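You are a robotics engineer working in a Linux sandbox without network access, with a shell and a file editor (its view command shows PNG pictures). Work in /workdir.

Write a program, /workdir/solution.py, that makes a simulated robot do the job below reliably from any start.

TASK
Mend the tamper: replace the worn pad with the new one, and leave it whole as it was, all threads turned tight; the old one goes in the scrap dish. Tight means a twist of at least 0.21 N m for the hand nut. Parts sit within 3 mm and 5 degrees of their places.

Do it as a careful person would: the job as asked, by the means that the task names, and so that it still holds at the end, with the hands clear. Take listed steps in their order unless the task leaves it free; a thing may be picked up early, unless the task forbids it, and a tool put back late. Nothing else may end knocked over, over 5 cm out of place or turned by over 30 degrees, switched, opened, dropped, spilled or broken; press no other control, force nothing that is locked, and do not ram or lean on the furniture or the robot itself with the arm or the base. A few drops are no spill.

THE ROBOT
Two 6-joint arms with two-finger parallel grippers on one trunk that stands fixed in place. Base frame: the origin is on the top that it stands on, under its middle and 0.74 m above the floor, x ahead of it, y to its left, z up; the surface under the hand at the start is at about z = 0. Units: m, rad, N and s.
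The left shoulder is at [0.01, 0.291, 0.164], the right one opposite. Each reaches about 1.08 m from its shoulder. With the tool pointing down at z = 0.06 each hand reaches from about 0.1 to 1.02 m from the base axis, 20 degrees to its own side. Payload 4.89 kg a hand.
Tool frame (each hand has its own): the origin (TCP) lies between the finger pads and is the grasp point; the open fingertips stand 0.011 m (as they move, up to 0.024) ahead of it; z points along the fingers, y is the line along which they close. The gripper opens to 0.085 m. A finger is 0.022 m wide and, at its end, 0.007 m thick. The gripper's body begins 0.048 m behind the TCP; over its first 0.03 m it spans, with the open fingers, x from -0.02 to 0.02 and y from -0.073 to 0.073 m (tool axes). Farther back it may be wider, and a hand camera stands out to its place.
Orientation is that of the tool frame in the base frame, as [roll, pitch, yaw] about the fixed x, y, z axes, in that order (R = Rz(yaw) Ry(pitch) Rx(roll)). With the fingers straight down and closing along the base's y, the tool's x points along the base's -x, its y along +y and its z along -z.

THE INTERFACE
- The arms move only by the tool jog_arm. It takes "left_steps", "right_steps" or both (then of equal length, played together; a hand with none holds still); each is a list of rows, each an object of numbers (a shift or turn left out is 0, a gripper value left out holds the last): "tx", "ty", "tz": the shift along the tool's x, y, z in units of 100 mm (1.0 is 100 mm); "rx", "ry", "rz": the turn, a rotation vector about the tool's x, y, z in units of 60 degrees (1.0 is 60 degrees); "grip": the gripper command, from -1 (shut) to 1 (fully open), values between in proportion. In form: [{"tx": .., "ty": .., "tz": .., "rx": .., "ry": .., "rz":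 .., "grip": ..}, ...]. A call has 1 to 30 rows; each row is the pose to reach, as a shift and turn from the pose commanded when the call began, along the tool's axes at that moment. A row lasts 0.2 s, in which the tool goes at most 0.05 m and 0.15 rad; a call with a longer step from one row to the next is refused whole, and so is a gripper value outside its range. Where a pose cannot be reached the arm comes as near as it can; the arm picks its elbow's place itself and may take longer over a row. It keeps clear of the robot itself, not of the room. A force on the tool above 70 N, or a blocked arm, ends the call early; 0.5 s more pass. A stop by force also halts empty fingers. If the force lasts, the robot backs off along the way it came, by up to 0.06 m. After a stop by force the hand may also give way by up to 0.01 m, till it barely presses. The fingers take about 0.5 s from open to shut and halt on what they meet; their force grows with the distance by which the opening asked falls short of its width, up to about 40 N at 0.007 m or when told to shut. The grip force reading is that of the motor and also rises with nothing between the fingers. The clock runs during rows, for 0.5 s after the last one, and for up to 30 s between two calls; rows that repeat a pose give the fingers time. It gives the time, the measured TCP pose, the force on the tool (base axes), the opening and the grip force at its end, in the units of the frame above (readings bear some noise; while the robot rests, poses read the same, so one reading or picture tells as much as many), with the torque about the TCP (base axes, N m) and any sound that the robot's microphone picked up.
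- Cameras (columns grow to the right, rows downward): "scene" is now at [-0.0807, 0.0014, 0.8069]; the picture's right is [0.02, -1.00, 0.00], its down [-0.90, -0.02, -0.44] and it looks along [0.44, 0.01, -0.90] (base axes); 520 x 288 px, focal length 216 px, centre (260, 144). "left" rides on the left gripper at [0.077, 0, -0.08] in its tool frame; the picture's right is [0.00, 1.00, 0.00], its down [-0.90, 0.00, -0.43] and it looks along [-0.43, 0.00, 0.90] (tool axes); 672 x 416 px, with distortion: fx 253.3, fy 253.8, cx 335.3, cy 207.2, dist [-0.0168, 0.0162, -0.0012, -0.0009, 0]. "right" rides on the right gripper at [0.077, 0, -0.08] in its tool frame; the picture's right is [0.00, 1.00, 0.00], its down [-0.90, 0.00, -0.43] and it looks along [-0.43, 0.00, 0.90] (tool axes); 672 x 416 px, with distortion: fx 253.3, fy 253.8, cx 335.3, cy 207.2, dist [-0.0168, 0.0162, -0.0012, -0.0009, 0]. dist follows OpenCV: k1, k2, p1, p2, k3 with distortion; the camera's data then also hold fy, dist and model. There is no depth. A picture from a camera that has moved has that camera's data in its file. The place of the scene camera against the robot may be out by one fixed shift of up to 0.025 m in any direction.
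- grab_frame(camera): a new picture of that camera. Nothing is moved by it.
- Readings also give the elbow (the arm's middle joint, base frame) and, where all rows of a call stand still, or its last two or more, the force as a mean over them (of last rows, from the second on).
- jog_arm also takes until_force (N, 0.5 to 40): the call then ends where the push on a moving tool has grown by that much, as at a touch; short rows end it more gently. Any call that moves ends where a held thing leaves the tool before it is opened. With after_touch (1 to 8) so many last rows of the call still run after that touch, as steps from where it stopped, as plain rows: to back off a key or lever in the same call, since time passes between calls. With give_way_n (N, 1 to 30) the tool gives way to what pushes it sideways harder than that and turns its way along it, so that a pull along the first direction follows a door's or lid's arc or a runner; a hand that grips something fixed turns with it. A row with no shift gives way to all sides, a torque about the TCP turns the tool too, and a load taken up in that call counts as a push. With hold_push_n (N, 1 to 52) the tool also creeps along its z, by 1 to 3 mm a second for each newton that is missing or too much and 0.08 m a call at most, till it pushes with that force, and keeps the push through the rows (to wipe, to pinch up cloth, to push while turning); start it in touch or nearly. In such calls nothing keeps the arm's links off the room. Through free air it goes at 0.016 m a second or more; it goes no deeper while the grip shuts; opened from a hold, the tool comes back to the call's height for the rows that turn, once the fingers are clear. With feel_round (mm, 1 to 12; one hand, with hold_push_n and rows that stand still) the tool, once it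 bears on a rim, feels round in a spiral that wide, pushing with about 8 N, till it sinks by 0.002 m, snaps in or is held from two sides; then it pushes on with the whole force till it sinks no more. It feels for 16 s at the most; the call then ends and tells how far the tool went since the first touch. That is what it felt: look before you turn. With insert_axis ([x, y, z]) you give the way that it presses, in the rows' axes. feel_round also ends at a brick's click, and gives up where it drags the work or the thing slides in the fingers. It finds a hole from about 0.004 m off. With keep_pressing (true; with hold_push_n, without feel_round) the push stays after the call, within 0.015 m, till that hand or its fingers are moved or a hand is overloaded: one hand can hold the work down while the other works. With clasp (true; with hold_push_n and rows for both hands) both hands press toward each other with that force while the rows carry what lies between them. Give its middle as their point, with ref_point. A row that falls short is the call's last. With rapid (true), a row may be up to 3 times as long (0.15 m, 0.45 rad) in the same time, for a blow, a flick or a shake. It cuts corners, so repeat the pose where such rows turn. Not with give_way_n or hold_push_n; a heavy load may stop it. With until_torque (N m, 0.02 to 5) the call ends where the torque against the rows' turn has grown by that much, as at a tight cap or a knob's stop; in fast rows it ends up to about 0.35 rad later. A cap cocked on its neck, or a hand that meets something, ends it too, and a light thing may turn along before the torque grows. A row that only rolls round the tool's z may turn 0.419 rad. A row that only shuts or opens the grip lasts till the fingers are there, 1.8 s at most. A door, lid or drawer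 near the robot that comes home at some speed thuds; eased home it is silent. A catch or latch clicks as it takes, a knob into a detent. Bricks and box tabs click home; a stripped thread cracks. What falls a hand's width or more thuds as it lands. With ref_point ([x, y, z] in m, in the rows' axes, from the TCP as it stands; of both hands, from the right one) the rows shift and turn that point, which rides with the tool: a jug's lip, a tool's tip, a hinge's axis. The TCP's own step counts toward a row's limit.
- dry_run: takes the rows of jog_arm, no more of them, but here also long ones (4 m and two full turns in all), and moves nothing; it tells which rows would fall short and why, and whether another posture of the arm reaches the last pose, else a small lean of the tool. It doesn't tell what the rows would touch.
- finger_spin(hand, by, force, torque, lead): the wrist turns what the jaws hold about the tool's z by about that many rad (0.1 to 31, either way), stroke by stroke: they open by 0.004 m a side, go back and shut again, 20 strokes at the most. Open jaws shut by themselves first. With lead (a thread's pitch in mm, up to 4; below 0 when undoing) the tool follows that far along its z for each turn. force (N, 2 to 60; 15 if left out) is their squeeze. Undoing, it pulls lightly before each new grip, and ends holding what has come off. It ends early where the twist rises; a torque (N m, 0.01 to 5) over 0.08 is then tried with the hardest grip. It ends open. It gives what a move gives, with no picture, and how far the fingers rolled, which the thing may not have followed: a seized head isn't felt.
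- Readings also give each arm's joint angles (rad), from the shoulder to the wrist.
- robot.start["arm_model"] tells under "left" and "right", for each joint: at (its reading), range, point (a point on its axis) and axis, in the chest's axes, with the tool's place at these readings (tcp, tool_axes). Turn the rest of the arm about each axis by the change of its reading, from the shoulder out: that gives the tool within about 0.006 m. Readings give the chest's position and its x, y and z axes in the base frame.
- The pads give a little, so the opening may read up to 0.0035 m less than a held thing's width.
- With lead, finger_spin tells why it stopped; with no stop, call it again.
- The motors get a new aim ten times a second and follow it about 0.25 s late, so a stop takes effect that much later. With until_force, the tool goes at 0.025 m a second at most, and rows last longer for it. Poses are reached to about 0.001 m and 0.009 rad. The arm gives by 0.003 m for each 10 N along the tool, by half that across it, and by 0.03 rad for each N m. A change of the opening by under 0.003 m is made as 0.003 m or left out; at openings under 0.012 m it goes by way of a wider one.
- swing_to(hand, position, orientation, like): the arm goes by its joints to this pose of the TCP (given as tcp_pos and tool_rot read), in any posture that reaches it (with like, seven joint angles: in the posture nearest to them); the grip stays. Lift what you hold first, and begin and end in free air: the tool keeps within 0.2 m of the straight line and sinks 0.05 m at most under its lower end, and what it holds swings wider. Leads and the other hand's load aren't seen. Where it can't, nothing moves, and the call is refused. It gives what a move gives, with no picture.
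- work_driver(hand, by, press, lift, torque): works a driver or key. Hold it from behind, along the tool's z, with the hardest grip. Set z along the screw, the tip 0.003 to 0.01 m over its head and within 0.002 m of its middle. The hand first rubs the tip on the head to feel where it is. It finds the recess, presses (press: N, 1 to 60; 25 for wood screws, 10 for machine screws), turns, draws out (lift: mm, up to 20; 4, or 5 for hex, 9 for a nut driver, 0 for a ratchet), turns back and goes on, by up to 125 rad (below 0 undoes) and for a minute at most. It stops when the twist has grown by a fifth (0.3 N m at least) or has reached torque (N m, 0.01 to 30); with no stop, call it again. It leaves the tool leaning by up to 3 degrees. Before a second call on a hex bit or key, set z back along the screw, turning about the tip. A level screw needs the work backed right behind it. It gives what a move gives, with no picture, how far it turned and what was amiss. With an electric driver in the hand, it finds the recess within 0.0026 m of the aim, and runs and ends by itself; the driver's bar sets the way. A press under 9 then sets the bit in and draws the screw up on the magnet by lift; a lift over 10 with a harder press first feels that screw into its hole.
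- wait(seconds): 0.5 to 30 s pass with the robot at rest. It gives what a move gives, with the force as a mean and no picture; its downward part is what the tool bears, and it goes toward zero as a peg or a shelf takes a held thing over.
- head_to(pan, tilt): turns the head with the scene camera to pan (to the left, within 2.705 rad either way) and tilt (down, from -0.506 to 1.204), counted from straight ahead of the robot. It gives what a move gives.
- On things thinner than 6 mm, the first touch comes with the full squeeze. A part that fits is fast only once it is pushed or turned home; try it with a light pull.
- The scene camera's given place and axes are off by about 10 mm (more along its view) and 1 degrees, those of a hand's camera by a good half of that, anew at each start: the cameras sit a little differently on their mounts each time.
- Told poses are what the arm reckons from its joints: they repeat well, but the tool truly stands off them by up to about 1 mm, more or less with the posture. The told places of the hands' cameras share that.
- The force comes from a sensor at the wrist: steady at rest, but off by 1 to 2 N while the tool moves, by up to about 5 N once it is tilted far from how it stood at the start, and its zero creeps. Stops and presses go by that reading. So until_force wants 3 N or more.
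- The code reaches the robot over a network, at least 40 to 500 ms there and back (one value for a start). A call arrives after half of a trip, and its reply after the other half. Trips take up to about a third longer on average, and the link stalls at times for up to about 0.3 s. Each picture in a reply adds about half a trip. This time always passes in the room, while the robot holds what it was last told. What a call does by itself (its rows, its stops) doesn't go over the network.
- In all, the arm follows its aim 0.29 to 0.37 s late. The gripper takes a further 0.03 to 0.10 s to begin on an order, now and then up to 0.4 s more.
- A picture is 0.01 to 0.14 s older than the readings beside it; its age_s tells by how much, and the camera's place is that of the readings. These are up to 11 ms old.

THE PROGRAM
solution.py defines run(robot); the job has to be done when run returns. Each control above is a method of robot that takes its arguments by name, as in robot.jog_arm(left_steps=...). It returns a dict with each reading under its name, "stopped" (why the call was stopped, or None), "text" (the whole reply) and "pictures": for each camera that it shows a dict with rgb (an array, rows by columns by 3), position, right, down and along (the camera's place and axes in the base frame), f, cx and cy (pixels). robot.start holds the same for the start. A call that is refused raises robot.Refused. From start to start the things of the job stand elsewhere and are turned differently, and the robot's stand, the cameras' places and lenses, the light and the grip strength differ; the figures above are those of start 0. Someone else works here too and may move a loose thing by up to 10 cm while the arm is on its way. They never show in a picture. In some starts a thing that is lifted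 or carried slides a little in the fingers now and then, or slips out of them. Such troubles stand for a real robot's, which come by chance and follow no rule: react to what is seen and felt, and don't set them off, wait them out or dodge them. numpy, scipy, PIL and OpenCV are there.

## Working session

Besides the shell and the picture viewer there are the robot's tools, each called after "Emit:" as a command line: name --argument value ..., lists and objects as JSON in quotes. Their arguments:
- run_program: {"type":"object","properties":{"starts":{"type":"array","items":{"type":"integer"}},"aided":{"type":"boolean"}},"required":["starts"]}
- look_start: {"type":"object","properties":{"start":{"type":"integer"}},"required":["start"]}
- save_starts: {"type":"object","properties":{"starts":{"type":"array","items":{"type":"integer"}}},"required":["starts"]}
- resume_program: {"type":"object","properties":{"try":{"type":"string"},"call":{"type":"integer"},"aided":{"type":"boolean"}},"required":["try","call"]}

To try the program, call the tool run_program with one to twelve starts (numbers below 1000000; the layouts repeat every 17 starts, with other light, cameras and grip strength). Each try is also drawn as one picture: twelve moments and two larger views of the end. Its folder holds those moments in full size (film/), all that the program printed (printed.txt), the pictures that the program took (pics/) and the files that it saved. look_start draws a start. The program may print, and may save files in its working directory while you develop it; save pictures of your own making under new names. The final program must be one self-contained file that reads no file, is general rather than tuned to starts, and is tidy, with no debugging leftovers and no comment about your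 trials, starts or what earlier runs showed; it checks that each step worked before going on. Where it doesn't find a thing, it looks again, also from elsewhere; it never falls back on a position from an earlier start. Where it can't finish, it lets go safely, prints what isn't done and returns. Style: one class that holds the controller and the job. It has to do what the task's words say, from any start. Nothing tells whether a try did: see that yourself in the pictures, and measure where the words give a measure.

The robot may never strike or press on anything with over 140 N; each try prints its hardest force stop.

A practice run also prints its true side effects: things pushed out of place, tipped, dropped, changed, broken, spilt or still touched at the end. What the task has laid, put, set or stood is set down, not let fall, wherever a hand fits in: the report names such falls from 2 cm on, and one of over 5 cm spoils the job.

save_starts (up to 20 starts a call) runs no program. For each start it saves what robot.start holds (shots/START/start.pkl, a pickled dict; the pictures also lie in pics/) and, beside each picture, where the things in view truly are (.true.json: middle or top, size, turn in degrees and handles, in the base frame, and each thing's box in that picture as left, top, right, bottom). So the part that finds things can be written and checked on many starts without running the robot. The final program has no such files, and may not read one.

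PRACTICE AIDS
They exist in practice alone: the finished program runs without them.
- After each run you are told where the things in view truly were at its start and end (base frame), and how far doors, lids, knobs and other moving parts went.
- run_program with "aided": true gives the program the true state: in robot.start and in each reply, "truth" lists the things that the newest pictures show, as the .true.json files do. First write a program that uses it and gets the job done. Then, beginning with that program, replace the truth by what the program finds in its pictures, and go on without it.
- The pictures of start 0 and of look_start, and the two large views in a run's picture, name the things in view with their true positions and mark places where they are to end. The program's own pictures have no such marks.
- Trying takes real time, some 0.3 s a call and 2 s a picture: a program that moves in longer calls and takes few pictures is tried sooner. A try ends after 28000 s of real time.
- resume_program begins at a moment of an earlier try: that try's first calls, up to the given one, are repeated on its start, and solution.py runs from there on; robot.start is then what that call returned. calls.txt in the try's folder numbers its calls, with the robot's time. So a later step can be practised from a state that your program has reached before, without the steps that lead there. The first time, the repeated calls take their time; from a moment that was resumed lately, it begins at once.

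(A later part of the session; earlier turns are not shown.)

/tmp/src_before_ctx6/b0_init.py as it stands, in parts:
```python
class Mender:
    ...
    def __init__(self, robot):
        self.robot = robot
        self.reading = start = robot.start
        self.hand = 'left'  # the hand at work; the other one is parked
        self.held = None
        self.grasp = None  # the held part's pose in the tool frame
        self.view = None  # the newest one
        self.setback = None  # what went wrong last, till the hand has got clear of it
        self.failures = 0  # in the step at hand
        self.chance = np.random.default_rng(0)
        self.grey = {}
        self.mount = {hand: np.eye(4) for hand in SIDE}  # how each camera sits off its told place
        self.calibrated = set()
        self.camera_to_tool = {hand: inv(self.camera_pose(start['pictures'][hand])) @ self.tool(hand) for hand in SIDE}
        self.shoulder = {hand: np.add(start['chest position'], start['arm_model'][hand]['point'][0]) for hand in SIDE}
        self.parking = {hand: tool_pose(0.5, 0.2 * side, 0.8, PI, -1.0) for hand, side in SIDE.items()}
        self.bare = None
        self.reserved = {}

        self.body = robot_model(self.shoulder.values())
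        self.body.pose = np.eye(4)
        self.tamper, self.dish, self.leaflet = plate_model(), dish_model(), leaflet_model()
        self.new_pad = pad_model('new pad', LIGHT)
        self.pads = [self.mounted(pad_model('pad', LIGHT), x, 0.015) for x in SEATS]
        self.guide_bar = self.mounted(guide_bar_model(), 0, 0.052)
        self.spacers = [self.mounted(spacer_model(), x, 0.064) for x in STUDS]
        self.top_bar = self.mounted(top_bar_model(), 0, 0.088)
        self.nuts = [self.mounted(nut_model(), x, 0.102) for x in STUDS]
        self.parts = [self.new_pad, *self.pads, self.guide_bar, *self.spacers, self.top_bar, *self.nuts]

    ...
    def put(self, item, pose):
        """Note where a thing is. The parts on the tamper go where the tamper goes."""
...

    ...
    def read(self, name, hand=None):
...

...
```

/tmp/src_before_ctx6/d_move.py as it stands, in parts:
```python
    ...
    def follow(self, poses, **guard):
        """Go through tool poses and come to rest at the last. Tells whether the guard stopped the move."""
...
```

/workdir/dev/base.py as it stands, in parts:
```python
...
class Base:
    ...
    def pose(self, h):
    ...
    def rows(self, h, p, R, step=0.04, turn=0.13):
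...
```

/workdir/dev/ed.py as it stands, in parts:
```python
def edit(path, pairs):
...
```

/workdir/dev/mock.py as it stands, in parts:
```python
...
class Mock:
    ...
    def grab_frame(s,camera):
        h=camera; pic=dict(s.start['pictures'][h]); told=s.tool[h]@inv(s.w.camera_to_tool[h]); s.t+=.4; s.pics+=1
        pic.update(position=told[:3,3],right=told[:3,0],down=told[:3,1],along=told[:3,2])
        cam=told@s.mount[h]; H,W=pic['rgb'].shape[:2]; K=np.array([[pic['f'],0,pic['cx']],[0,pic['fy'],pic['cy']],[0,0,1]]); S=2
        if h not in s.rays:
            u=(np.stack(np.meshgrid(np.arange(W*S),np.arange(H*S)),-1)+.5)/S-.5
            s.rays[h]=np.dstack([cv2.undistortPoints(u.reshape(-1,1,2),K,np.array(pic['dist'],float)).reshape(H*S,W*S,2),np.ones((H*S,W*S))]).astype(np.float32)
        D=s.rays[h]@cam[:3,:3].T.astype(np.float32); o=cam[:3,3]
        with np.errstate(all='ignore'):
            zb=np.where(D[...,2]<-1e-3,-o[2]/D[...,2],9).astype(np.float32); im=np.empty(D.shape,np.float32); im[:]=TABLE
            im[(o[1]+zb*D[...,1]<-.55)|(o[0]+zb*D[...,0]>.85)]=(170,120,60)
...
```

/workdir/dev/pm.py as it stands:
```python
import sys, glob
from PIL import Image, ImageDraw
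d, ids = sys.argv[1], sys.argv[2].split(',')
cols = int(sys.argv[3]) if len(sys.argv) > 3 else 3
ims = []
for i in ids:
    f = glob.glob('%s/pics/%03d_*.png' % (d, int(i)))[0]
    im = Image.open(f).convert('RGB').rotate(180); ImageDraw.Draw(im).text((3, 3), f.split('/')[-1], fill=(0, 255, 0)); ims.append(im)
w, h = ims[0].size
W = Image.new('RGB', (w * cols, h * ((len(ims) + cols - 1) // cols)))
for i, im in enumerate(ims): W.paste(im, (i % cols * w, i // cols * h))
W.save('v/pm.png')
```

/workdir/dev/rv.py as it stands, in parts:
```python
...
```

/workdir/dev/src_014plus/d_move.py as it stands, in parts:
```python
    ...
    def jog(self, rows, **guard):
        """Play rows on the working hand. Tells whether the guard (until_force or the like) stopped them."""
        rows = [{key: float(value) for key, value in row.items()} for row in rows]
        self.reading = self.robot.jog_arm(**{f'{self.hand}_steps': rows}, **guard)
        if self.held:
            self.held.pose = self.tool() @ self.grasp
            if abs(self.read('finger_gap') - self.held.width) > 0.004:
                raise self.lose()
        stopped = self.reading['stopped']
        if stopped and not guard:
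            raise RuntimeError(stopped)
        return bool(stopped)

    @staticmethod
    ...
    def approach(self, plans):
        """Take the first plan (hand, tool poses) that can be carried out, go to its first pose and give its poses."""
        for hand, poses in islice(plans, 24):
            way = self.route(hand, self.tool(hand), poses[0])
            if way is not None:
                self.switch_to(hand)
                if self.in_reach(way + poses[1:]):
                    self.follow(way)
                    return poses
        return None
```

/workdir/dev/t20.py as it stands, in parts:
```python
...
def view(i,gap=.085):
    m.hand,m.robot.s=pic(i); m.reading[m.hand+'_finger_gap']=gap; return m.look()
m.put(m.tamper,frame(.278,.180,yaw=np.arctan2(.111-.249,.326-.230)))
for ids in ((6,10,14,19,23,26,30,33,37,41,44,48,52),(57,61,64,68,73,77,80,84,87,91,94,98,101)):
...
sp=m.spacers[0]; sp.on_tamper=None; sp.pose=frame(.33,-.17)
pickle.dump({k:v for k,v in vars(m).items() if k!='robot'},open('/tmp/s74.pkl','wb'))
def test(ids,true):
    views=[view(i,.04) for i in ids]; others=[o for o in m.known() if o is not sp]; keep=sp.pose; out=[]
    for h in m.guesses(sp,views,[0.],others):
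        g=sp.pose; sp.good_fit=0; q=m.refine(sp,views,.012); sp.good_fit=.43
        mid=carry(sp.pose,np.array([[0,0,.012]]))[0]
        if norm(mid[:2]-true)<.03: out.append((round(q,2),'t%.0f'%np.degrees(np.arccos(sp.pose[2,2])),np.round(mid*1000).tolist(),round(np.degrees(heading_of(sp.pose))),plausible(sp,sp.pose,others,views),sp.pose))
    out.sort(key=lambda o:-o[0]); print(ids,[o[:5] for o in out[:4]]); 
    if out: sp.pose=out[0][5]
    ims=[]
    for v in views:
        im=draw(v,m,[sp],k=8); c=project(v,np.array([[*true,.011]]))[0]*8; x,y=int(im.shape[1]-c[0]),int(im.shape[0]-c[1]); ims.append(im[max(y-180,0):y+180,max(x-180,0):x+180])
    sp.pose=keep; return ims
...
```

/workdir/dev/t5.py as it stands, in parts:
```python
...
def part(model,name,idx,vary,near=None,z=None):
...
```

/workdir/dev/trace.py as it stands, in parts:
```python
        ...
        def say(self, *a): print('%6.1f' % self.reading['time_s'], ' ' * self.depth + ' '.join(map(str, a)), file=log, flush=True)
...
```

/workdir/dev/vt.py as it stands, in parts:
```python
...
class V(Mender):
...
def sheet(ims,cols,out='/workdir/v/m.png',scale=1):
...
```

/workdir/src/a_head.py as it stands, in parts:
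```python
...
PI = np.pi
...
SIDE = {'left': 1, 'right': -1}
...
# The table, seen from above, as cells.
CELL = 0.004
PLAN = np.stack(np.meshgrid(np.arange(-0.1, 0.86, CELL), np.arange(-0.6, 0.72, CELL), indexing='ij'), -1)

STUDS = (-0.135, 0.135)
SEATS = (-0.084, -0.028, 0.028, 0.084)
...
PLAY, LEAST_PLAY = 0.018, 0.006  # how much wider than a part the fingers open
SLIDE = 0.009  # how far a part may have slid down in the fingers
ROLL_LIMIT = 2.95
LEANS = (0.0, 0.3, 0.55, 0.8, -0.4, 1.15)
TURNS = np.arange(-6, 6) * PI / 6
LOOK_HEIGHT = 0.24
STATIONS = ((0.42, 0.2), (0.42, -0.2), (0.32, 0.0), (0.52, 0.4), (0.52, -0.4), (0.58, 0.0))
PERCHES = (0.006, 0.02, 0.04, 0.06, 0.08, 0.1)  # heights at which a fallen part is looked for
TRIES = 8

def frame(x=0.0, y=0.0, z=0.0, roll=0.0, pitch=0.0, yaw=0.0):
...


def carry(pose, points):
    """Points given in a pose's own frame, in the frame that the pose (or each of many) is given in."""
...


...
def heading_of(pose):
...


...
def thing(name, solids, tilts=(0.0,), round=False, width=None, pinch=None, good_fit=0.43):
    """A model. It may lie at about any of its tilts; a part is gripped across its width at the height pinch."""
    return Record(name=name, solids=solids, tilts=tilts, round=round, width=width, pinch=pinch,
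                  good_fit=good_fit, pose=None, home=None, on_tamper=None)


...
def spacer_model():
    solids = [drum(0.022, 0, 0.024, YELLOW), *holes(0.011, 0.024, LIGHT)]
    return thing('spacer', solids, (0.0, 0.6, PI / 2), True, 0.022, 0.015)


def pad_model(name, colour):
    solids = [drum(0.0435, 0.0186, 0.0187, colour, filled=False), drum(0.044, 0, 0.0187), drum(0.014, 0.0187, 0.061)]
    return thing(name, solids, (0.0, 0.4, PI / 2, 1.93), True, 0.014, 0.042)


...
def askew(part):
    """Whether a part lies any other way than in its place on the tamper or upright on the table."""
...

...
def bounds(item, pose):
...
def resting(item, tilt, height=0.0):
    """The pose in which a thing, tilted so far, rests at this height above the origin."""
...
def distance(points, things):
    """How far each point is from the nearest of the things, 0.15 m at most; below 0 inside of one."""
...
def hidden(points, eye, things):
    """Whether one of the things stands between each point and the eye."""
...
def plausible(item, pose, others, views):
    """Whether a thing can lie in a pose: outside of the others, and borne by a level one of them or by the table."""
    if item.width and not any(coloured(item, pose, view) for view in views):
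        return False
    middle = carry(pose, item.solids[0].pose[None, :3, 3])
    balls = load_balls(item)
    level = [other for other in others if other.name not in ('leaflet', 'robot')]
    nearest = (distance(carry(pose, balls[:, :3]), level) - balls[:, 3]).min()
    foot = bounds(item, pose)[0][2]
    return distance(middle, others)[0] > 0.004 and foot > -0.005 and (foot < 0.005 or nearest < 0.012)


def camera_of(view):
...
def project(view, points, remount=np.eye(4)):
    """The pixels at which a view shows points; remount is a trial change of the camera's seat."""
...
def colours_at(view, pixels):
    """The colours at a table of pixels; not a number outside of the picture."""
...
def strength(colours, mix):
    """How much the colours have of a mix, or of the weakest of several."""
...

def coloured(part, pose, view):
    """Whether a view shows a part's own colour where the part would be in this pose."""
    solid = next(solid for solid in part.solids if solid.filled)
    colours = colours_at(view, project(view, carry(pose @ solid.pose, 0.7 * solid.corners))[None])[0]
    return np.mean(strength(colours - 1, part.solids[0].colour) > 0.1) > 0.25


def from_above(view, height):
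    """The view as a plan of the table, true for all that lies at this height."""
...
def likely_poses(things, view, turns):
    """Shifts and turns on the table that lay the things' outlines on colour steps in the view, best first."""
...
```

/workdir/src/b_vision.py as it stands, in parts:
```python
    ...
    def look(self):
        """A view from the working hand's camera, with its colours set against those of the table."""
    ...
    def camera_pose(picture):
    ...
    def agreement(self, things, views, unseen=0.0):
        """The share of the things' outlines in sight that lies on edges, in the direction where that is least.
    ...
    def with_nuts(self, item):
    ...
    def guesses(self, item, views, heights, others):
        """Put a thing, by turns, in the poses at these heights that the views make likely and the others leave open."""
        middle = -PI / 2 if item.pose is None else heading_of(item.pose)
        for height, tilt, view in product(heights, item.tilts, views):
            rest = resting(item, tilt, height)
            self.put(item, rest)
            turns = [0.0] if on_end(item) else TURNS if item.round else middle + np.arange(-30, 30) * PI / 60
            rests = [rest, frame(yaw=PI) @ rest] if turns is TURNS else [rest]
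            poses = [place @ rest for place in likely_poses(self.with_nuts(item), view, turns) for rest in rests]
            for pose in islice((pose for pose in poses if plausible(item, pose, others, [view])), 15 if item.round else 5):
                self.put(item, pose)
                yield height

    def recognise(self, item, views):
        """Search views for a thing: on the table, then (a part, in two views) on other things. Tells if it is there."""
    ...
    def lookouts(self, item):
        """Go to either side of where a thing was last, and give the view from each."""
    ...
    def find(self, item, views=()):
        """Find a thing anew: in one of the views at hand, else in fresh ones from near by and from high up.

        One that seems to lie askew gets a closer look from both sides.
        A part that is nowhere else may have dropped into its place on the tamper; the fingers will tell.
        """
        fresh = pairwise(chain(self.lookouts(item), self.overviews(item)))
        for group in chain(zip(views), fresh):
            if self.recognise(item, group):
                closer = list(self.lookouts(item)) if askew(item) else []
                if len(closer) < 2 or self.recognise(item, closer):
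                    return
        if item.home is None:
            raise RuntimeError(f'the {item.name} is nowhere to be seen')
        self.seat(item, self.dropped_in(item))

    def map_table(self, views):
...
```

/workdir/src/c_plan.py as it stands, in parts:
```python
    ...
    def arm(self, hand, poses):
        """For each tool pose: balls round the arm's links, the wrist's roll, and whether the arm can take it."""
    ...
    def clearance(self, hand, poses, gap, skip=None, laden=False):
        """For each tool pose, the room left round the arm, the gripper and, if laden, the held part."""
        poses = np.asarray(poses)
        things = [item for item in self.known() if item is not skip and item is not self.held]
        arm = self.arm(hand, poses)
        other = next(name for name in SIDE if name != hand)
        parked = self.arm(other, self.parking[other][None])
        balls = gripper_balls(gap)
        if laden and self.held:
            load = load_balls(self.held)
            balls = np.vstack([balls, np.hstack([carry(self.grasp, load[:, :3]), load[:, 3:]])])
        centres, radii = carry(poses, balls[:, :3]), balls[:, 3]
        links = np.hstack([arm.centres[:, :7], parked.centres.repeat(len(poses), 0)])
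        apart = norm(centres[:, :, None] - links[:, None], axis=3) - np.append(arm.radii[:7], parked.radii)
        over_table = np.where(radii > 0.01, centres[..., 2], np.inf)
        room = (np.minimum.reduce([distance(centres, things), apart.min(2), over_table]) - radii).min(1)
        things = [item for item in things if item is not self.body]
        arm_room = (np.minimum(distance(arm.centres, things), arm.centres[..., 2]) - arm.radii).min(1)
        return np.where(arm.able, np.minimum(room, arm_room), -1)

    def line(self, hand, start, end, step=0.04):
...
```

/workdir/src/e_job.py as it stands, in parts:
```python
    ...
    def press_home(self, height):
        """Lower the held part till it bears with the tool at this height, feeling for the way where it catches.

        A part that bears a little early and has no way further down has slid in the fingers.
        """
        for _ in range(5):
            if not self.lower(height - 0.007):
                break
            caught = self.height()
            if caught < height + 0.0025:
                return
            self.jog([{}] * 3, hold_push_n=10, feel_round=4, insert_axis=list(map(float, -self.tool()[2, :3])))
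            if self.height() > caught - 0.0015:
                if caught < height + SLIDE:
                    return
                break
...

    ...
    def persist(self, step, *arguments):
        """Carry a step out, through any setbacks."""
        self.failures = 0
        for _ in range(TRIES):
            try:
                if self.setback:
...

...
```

```bash
cd /workdir; cat > dev/t22.py <<'EOF'
exec(open('/workdir/dev/rv.py').read())
import json,glob
m=V(6)
def d(p): return '%s h%.0f t%.0f'%(np.round(p[:3,3],3),np.degrees(heading_of(p)),np.degrees(np.arccos(-p[2,2])))
for f in sorted(glob.glob(sys.argv[1]+'/pics/*.json')):
    i=int(f.split('/')[-1][:3])
    if int(sys.argv[2])<=i<=int(sys.argv[3]):
        h=f.split('_')[-1][:-5]; print(i,h,d(m.camera_pose(json.load(open(f)))@m.camera_to_tool[h]),end=' | ')
EOF
python3 dev/t22.py runs/018_start74 590 620; echo; python3 dev/t22.py runs/018_start74 218 382
```

```text
594 right [ 0.332 -0.17   0.24 ] h155 t0 | 597 right [ 0.367 -0.098  0.3  ] h150 t0 | 600 right [ 0.297 -0.241  0.3  ] h30 t0 | 603 right [ 0.387 -0.238  0.3  ] h90 t1 | 607 right [ 0.233 -0.194  0.3  ] h60 t0 | 611 right [0.272 0.172 0.24 ] h125 t0 | 614 right [0.272 0.252 0.3  ] h30 t0 | 617 right [0.272 0.093 0.301] h-60 t0 | 
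218 right [0.278 0.179 0.239] h125 t0 | 220 right [0.28  0.178 0.162] h125 t0 | 232 right [0.345 0.223 0.3  ] h120 t0 | 235 right [0.214 0.133 0.3  ] h120 t0 | 238 right [0.346 0.223 0.3  ] h120 t0 | 241 right [0.212 0.132 0.3  ] h120 t0 | 246 right [0.278 0.178 0.24 ] h124 t0 | 248 right [0.279 0.176 0.162] h124 t0 | 265 right [0.202 0.29  0.239] h124 t0 | 267 right [0.202 0.289 0.163] h124 t0 | 278 right [0.203 0.29  0.24 ] h124 t0 | 280 right [0.202 0.29  0.163] h124 t0 | 296 right [ 0.284 -0.097  0.24 ] h94 t0 | 300 left [ 0.363 -0.09   0.299] h-60 t0 | 303 left [ 0.203 -0.102  0.301] h-120 t0 | 308 right [ 0.189 -0.134  0.3  ] h-30 t0 | 312 left [ 0.349 -0.146  0.302] h-30 t0 | 317 right [ 0.322 -0.     0.38 ] h-0 t26 | 320 right [ 0.188 -0.135  0.299] h-61 t0 | 324 left [ 0.346 -0.142  0.301] h-60 t0 | 329 right [ 0.419 -0.201  0.38 ] h0 t26 | 334 left [0.244 0.276 0.3  ] h30 t0 | 338 right [0.148 0.406 0.303] h-30 t26 | 341 right [0.582 0.001 0.38 ] h0 t26 | 345 right [ 0.313 -0.066  0.299] h30 t0 | 348 right [ 0.217 -0.193  0.301] h-60 t0 | 351 right [ 0.521 -0.4    0.379] h0 t26 | 355 right [ 0.321 -0.066  0.302] h-90 t0 | 359 left [ 0.208 -0.188  0.303] h-30 t0 | 362 left [0.422 0.199 0.379] h-0 t26 | 366 left [0.521 0.4   0.38 ] h-0 t26 | 369 left [0.24  0.235 0.3  ] h-30 t0 | 374 right [0.152 0.365 0.3  ] h150 t0 | 380 right [ 0.266 -0.126  0.241] h-51 t0 | 382 right [ 0.269 -0.134  0.092] h-80 t1 | 
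```

```bash
cd /workdir; cat > dev/t23.py <<'EOF'
__name__='x'
src=open('/workdir/dev/t20.py').read()
exec(src[:src.index("m.put(m.tamper")]); vars(m).update(pickle.load(open('/tmp/s74.pkl','rb'))); sp=m.spacers[0]
for ids in eval(sys.argv[1]):
    t0=time.time(); ok=m.recognise(sp,[view(i,.04) for i in ids])
    print(ids,ok,np.round(sp.pose[:3,3],3),'t%.0f'%np.degrees(np.arccos(sp.pose[2,2])),'%.2f'%m.agreement([sp],[view(i,.04) for i in ids]),'%.0fs'%(time.time()-t0),flush=True)
EOF
python3 dev/t23.py "[(597,600),(603,607),(614,617)]"; python3 dev/pm.py runs/018_start74 614,617,6,57 2
```

```text
(597, 600) True [ 0.31  -0.221  0.006] t34 0.60 23s
(603, 607) True [ 0.31  -0.221  0.006] t34 0.66 19s
(614, 617) True [0.754 0.601 0.   ] t0 0.51 19s
```

View /workdir/v/pm.png

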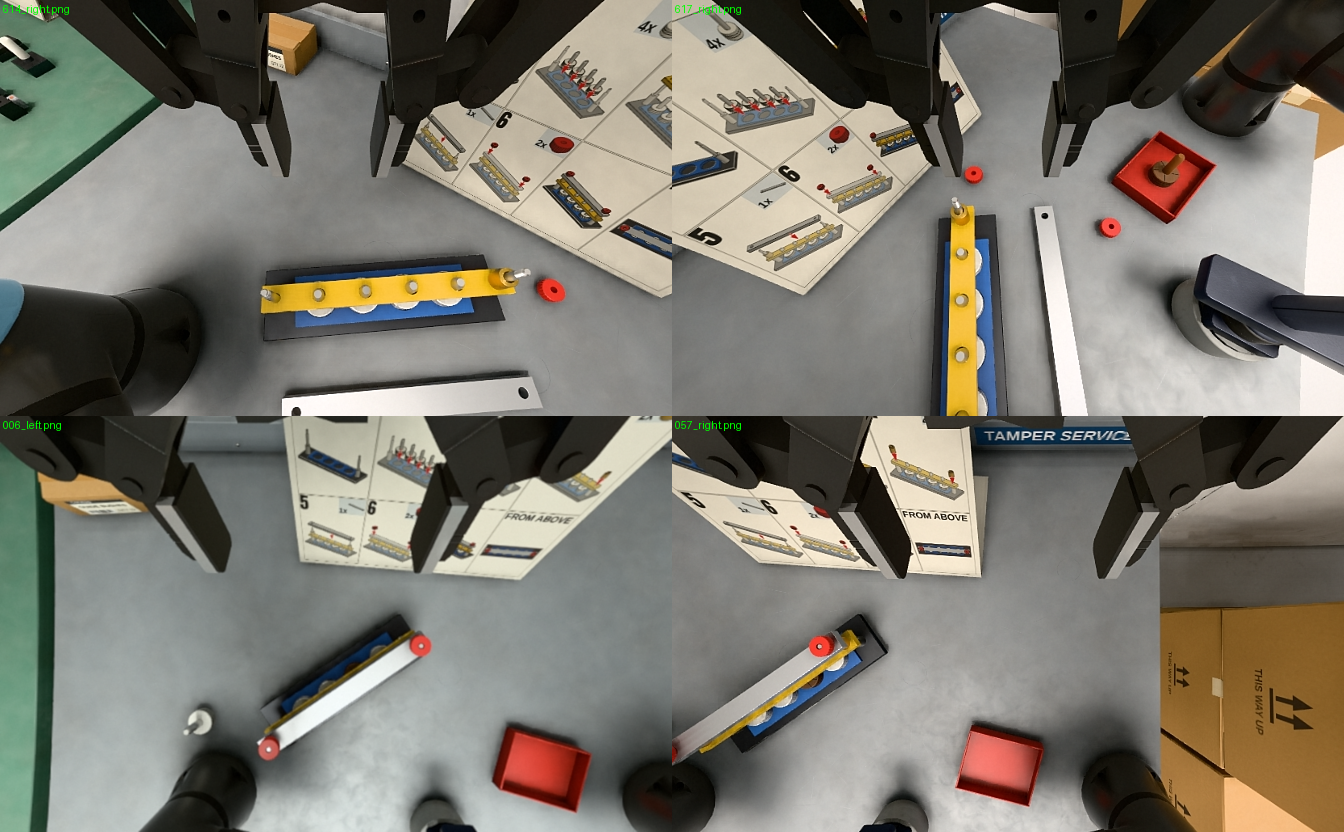

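```bash
cd /workdir; cat > dev/t24.py <<'EOF'
exec(open('/workdir/dev/rv.py').read())
import json,glob
PLAN=np.stack(np.meshgrid(np.arange(-0.2,1.1,CELL),np.arange(-0.9,0.9,CELL),indexing='ij'),-1)
runs={int(d.split('start')[1])%17:d for d in sorted(glob.glob('/workdir/runs/01[2468]_*'))}
ims=[]
for k in sorted(runs):
    m=V(k); m.reading=dict(m.reading); P=[]
    for h in SIDE:
        f=[f for f in sorted(glob.glob(runs[k]+'/pics/*_%s.json'%h))[1:] if abs(json.load(open(f))['position'][2]-.487)<.02][0]
        s=json.load(open(f)); s['rgb']=np.array(Image.open(f[:-4]+'png').convert('RGB')); m.hand=h; m.robot.s=s; P.append(np.nan_to_num(from_above(m.look(),0)))
    pl=np.where((P[0].mean(2)>P[1].mean(2))[...,None],P[0],P[1]); im=(pl*115).clip(0,255).astype(np.uint8)
    for x in(.6,.7,.8): im[int((x+.2)/CELL),::3]=(0,255,0)
    for y in(-.6,-.45,.45,.6): im[::3,int((y+.9)/CELL)]=(0,255,0)
    im=np.ascontiguousarray(im[::-1,::-1]); cv2.putText(im,str(k),(5,20),0,.7,(255,0,255),2); ims.append(im)
sheet(ims,4)
EOF
python3 dev/t24.py
```

```text
(no output)
```

View /workdir/v/m.png

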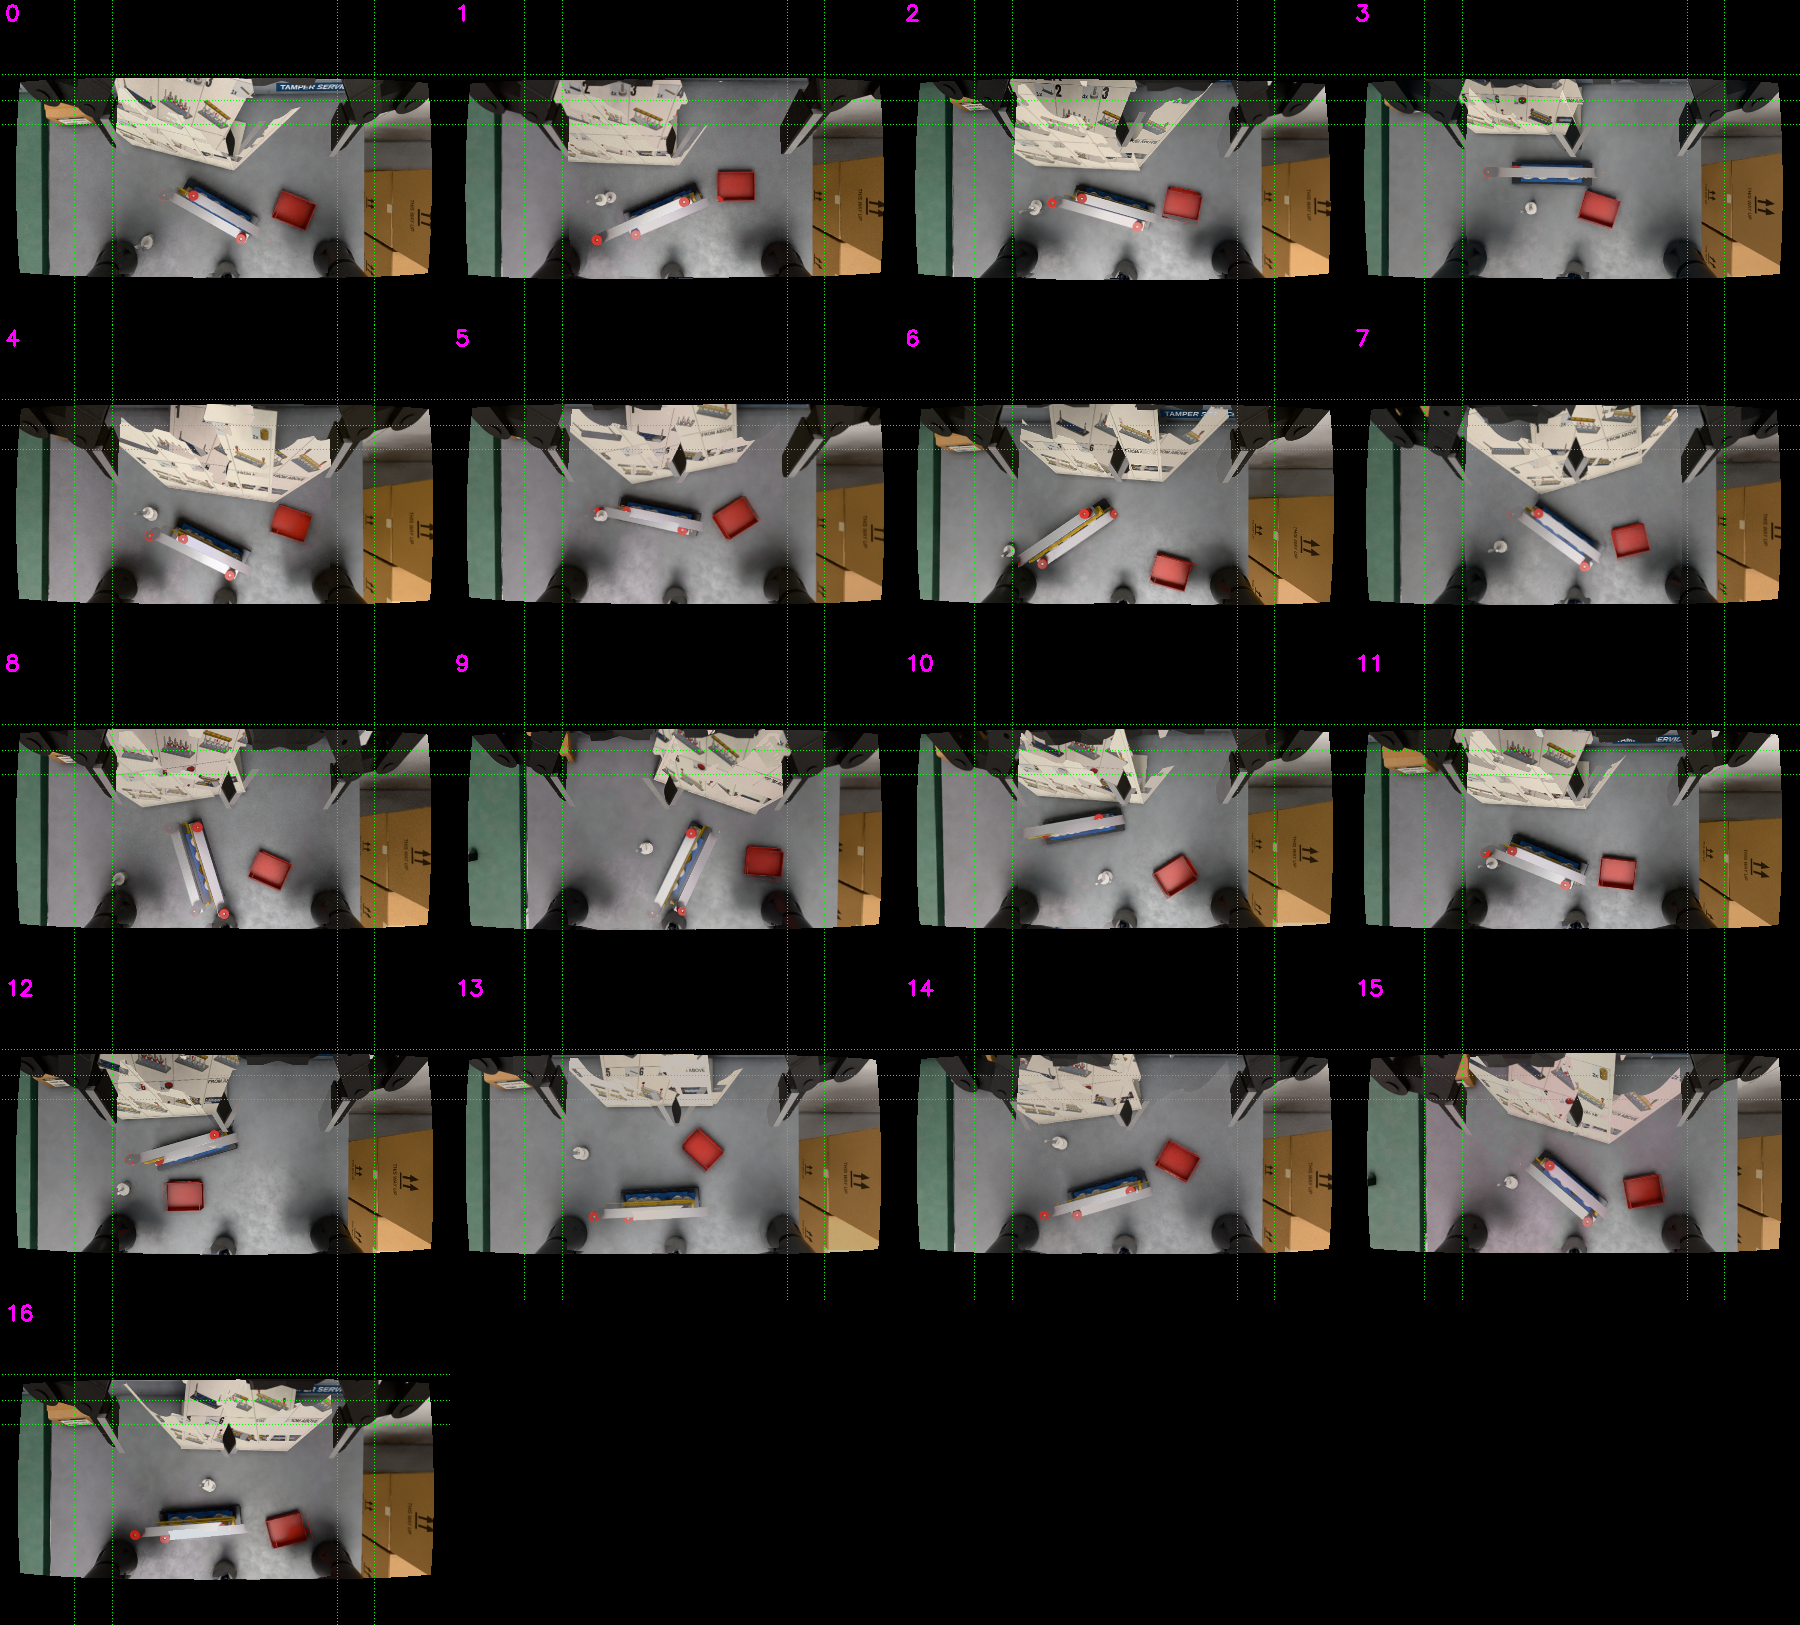

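```bash
cd /workdir; cp -r src dev/src_018; cat dev/ed.py
python3 - <<'EOF'
exec(open('dev/ed.py').read())
edit('src/a_head.py',[
("""CELL = 0.004
PLAN = np.stack(np.meshgrid(np.arange(-0.1, 0.86, CELL), np.arange(-0.6, 0.72, CELL), indexing='ij'), -1)
""","""CELL = 0.004
BACK = 0.72  # the wall is no nearer than this
PLAN = np.stack(np.meshgrid(np.arange(-0.1, 0.86, CELL), np.arange(-0.6, 0.72, CELL), indexing='ij'), -1)
"""),
("SLIDE = 0.009  # how far a part may have slid down in the fingers\n","SLIDE = 0.009  # a part that touches the table no more than this too early has slid in the fingers\n"),
("(0.58, 0.0))","(0.54, 0.0))"),
("TRIES = 8","TRIES = 12"),
("It may lie at about any of its tilts;","It can rest at any of its tilts;"),
("(0.0, 0.6, PI / 2), True, 0.022","(0.0, PI / 2), True, 0.022"),
("(0.0, 0.4, PI / 2, 1.93)","(0.0, 1.93)"),
('''    """Whether a thing can lie in a pose: outside of the others, and borne by a level one of them or by the table."""
    if item.width and not any(coloured(item, pose, view) for view in views):
        return False
''','''    """Whether a thing can lie in a pose: outside of the others, and at rest on the table or on a level one of them."""
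    if item.width and (pose[0, 3] > BACK - 0.04 or not any(coloured(item, pose, others, view) for view in views)):
        return False
'''),
("""    return distance(middle, others)[0] > 0.004 and foot > -0.005 and (foot < 0.005 or nearest < 0.012)
""","""    rests = foot < 0.005 and np.abs(np.arccos(pose[2, 2].clip(-1, 1)) - item.tilts).min() < 0.1
    return distance(middle, others)[0] > 0.004 and foot > -0.005 and (rests or nearest < 0.012)
"""),
('''def coloured(part, pose, view):
    """Whether a view shows a part's own colour where the part would be in this pose."""
    solid = next(solid for solid in part.solids if solid.filled)
    colours = colours_at(view, project(view, carry(pose @ solid.pose, 0.7 * solid.corners))[None])[0]
    return np.mean(strength(colours - 1, part.solids[0].colour) > 0.1) > 0.25
''','''def coloured(part, pose, others, view):
    """Whether a view shows a part's own colour where the part would be in this pose, with no other thing in front."""
    solid = next(solid for solid in part.solids if solid.filled)
    points = carry(pose @ solid.pose, 0.7 * solid.corners)
    shown = strength(colours_at(view, project(view, points)[None])[0] - 1, part.solids[0].colour) > 0.1
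    return shown.mean() > 0.25 and (shown & ~hidden(points, camera_of(view)[:3, 3], others)).mean() > 0.25
'''),
])
edit('src/b0_init.py',[
("        self.failures = 0  # in the step at hand\n","        self.failures = 0  # in the step at hand\n        self.caution = {}  # the guard for long moves, once the hand has struck something in that step\n"),
])
edit('src/c_plan.py',[
("""        over_table = np.where(radii > 0.01, centres[..., 2], np.inf)
        room = (np.minimum.reduce([distance(centres, things), apart.min(2), over_table]) - radii).min(1)
        things = [item for item in things if item is not self.body]
        arm_room = (np.minimum(distance(arm.centres, things), arm.centres[..., 2]) - arm.radii).min(1)
        return np.where(arm.able, np.minimum(room, arm_room), -1)
""","""        over_table = np.where(radii > 0.01, centres[..., Z], np.inf)
        room = np.minimum.reduce([distance(centres, things), apart.min(2), over_table, BACK - centres[..., X]]) - radii
        things = [item for item in things if item is not self.body]
        arm_room = np.minimum.reduce([distance(arm.centres, things), arm.centres[..., Z], BACK - arm.centres[..., X]])
        return np.where(arm.able, np.hstack([room, arm_room - arm.radii]).min(1), -1)
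"""),
])
edit('src/b_vision.py',[
("""        for height, tilt, view in product(heights, item.tilts, views):
            rest = resting(item, tilt, height)
""","""        leaning = sorted({*item.tilts, 0.5, PI / 2}) if item.round else item.tilts
        lies = [(height, tilt) for height in heights for tilt in (leaning if height else item.tilts)]
        for (height, tilt), view in product(lies, views):
            rest = resting(item, tilt, height)
"""),
("""            rests = [rest, frame(yaw=PI) @ rest] if turns is TURNS else [rest]
            poses = [place @ rest for place in likely_poses(self.with_nuts(item), view, turns) for rest in rests]
            for pose in islice((pose for pose in poses if plausible(item, pose, others, [view])), 15 if item.round else 5):
""","""            rests = [frame(yaw=turn) @ rest for turn in TURNS[::2]] if turns is TURNS else [rest]
            poses = (place @ rest for place in likely_poses(self.with_nuts(item), view, turns) for rest in rests)
            poses = (pose for pose in poses if plausible(item, pose, others, [view]))
            for pose in islice(poses, 24 if item.round else 5):
"""),
("""        One that seems to lie askew gets a closer look from both sides.
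""","""        A part that seems to lie askew or far off gets a closer look from both sides.
"""),
("""            if self.recognise(item, group):
                closer = list(self.lookouts(item)) if askew(item) else []
                if len(closer) < 2 or self.recognise(item, closer):
                    return
""","""            if self.recognise(item, group):
                far = len(group) > 1 and max(norm((view.tool - item.pose)[:2, 3]) for view in group) > 0.18
                if not item.width or not (far or askew(item)):
                    return
                closer = list(self.lookouts(item))
                if closer and self.recognise(item, closer if len(closer) > 1 else [*closer, group[-1]]):
                    return
"""),
])
edit('src/d_move.py',[
("""        if stopped and not guard:
            raise RuntimeError(stopped)
""","""        if stopped and not guard:
            self.caution = dict(until_force=15)
            raise RuntimeError(stopped)
"""),
("""                    self.follow(way)
                    return poses
""","""                    if self.follow(way, **self.caution):
                        raise RuntimeError(f'the {hand} hand met something on its way')
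                    return poses
"""),
])
edit('src/e_job.py',[
("""        A part that bears a little early and has no way further down has slid in the fingers.
        \"\"\"
""","""        A part that bears early and has no way further down has slid in the fingers, if they reach that far up it.
        \"\"\"
        overlap = bounds(self.held, np.eye(4))[1][Z] - self.held.pinch + SLIDE
"""),
("                if caught < height + SLIDE:","                if caught < height + overlap:"),
("        self.failures = 0\n        for _ in range(TRIES):","        self.failures, self.caution = 0, {}\n        for _ in range(TRIES):"),
])
EOF
python3 dev/t23.py "[(597,600),(600,603),(603,607),(614,617),(300,303),(308,312),(317,320),(531,534),(537,540)]"
```

```text
def edit(path, pairs):
    s=open(path).read()
    for a,b in pairs:
        assert s.count(a)==1,(path,s.count(a),a)
        s=s.replace(a,b)
    open(path,'w').write(s)
(597, 600) True [ 0.304 -0.238  0.011] t90 0.86 6s
(600, 603) True [ 0.312 -0.215  0.011] t90 0.89 5s
(603, 607) True [ 0.303 -0.238  0.011] t90 0.90 5s
(614, 617) False [ 0.303 -0.238  0.011] t90 0.00 44s
(300, 303) True [ 0.268 -0.14   0.006] t34 0.66 25s
(308, 312) True [ 0.27  -0.122  0.011] t90 0.90 7s
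(317, 320) True [ 0.265 -0.145  0.011] t90 0.83 6s
(531, 534) True [ 0.262 -0.098  0.011] t90 0.90 6s
(537, 540) True [ 0.286 -0.095  0.011] t90 0.90 10s
```

```bash
cd /workdir; diff -r dev/src_018 src | grep -c '^[<>]'; diff -rq dev/src_018 src; wc -l solution.py; ls runs | tail -2; cat dev/build.py
```

```text
69
Files dev/src_018/a_head.py and src/a_head.py differ
Files dev/src_018/b0_init.py and src/b0_init.py differ
Files dev/src_018/b_vision.py and src/b_vision.py differ
Files dev/src_018/c_plan.py and src/c_plan.py differ
Files dev/src_018/d_move.py and src/d_move.py differ
Files dev/src_018/e_job.py and src/e_job.py differ
1314 solution.py
018_start81
018_start82
import sys
parts=['a_head','b0_init','b_vision','c_plan','d_move','e_job']
def source(): return ''.join(open(f'/workdir/src/{p}.py').read() for p in parts)
if __name__=='__main__':
    s=source()
    for extra in sys.argv[1:]: s+='\n\n'+open(f'/workdir/dev/{extra}.py').read()
    compile(s,'solution.py','exec'); open('/workdir/solution.py','w').write(s); print(len(source().split('\n')),'lines')
```

```bash
cd /workdir; python3 - <<'EOF'
src=open('/workdir/dev/t20.py').read()
exec(src[:src.index('def test')])
EOF
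python3 dev/t23.py "[(597,600),(300,303),(308,312),(320,324),(345,348),(355,359),(334,338),(369,374),(614,617)]"
```

```text
left 0.8588139697967557 [0.27863524 0.18046507] [-0.0086 -0.0011 -0.0027]
True False
right 0.8817232506220026 [0.27892361 0.1798675 ] [-0.003   0.0016  0.0008]
True
(597, 600) True [ 0.304 -0.238  0.011] t90 0.86 3s
(300, 303) True [ 0.267 -0.145  0.011] t90 0.65 16s
(308, 312) True [ 0.27  -0.122  0.011] t90 0.90 4s
(320, 324) True [ 0.27  -0.122  0.011] t90 0.89 4s
(345, 348) True [ 0.266 -0.145  0.011] t90 0.91 4s
(355, 359) True [ 0.269 -0.121  0.011] t90 0.90 5s
(334, 338) False [ 0.269 -0.121  0.011] t90 0.00 21s
(369, 374) False [ 0.269 -0.121  0.011] t90 0.45 28s
(614, 617) False [ 0.269 -0.121  0.011] t90 0.00 34s
```

```bash
cd /workdir; cat > dev/butter.py <<'EOF'
def butter(m):
    """Practice only: lets lifted parts fall now and then, a few seconds after lift-off, to try the recovery."""
    rng = np.random.default_rng(int(abs(np.asarray(m.robot.start['pictures']['scene']['rgb'], int).sum())) % 100003)
    jog, lift = m.jog, m.lift
    due = [None]
    def lift_(part):
        if m.held is None:
            due[0] = rng.uniform(1.0, 8.0) if rng.random() < (0.12 if m.failures else 0.7 if 'pad' in part.name else 0.35) else None
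        return lift(part)
    def jog_(rows, **guard):
        if due[0] is not None and m.held and 'hold_push_n' not in guard and 'grip' not in rows[-1] and 'rz' not in rows[-1].keys() - {'rz'}:
            before = np.zeros(3)
            for k, row in enumerate(rows):
                here = np.array([row.get(a, 0) for a in ('tx', 'ty', 'tz')]) / 10
                due[0] -= max(0.2, norm(here - before) / 0.025 if 'until_force' in guard else 0); before = here
                if due[0] <= 0 and k < 25:
                    due[0] = None
                    m.say('DROP', m.held.name, 'row', k, 'of', len(rows))
                    return jog(rows[:k] + [dict(row, grip=(m.held.width + 0.006) / 0.0425 - 1), row, row, dict(row, grip=-1), row])
            due[0] -= 0.8
        return jog(rows, **guard)
    m.jog, m.lift = jog_, lift_
EOF
sed -i "s/ and 'rz' not in rows\[-1\].keys() - {'rz'}//" dev/butter.py
cat dev/drops.py; (python3 dev/mock.py 0,3,6,9,12 0 > /tmp/n1.txt 2>&1 &) ; python3 dev/mock.py 1,4,7,10,13 0 > /tmp/n2.txt 2>&1; sleep 20; grep LAYOUT /tmp/n1.txt /tmp/n2.txt | cut -c1-200
```

```text
import sys,glob,re
for f in sorted(glob.glob('/workdir/runs/%s_start*/log.txt'%sys.argv[1])):
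    L=open(f).read().split('\n'); print('==',f.split('/')[-2])
    for i,l in enumerate(L):
        if 'slipped out' in l:
            name=re.search(r"the (.*) slipped",l)[1]; drop=[x for x in L[i-3:i] if 'DROP' in x]
            j=next((k for k in range(i,len(L)) if ' bring(' in L[k] and name not in L[k]),len(L))
            look=[re.search(name+r' d[^;]*',x) for x in L[i:j] if 'LOOK' in x]; look=[m[0] for m in look if m]
            errs=[re.search(r"Error\('(.*)'\)",x)[1].replace('the ','').replace(name,'P') for x in L[i+1:j] if '!!' in x and 'Error' in x]
            print(l.split()[0],drop[0].split('DROP')[1] if drop else 'REAL '+name,'|',look[:1],'| %.0f s'%(float((L[j] if j<len(L) else L[-2]).split()[0])-float(l.split()[0])),'|',[e[:22] for e in errs[:3]],len(errs))
/tmp/n1.txt:LAYOUT 0 OK sim 932 s, 368 calls, 69 pics, real 38 s setbacks []
/tmp/n1.txt:LAYOUT 3 OK sim 948 s, 372 calls, 72 pics, real 40 s setbacks []
/tmp/n1.txt:LAYOUT 6 OK sim 946 s, 370 calls, 72 pics, real 53 s setbacks []
/tmp/n1.txt:LAYOUT 9 OK sim 1011 s, 425 calls, 71 pics, real 55 s setbacks []
/tmp/n1.txt:LAYOUT 12 OK sim 946 s, 370 calls, 72 pics, real 56 s setbacks []
/tmp/n2.txt:LAYOUT 1 OK sim 938 s, 371 calls, 72 pics, real 40 s setbacks []
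/tmp/n2.txt:LAYOUT 4 OK sim 931 s, 367 calls, 68 pics, real 40 s setbacks []
/tmp/n2.txt:LAYOUT 7 OK sim 919 s, 364 calls, 67 pics, real 50 s setbacks []
/tmp/n2.txt:LAYOUT 10 OK sim 936 s, 369 calls, 72 pics, real 54 s setbacks []
/tmp/n2.txt:LAYOUT 13 OK sim 941 s, 369 calls, 72 pics, real 55 s setbacks []
```

```bash
cd /workdir; sed -i '1i TRIES = 6\n\n' dev/butter.py; python3 dev/build.py trace butter tail
```

```text
1328 lines
```

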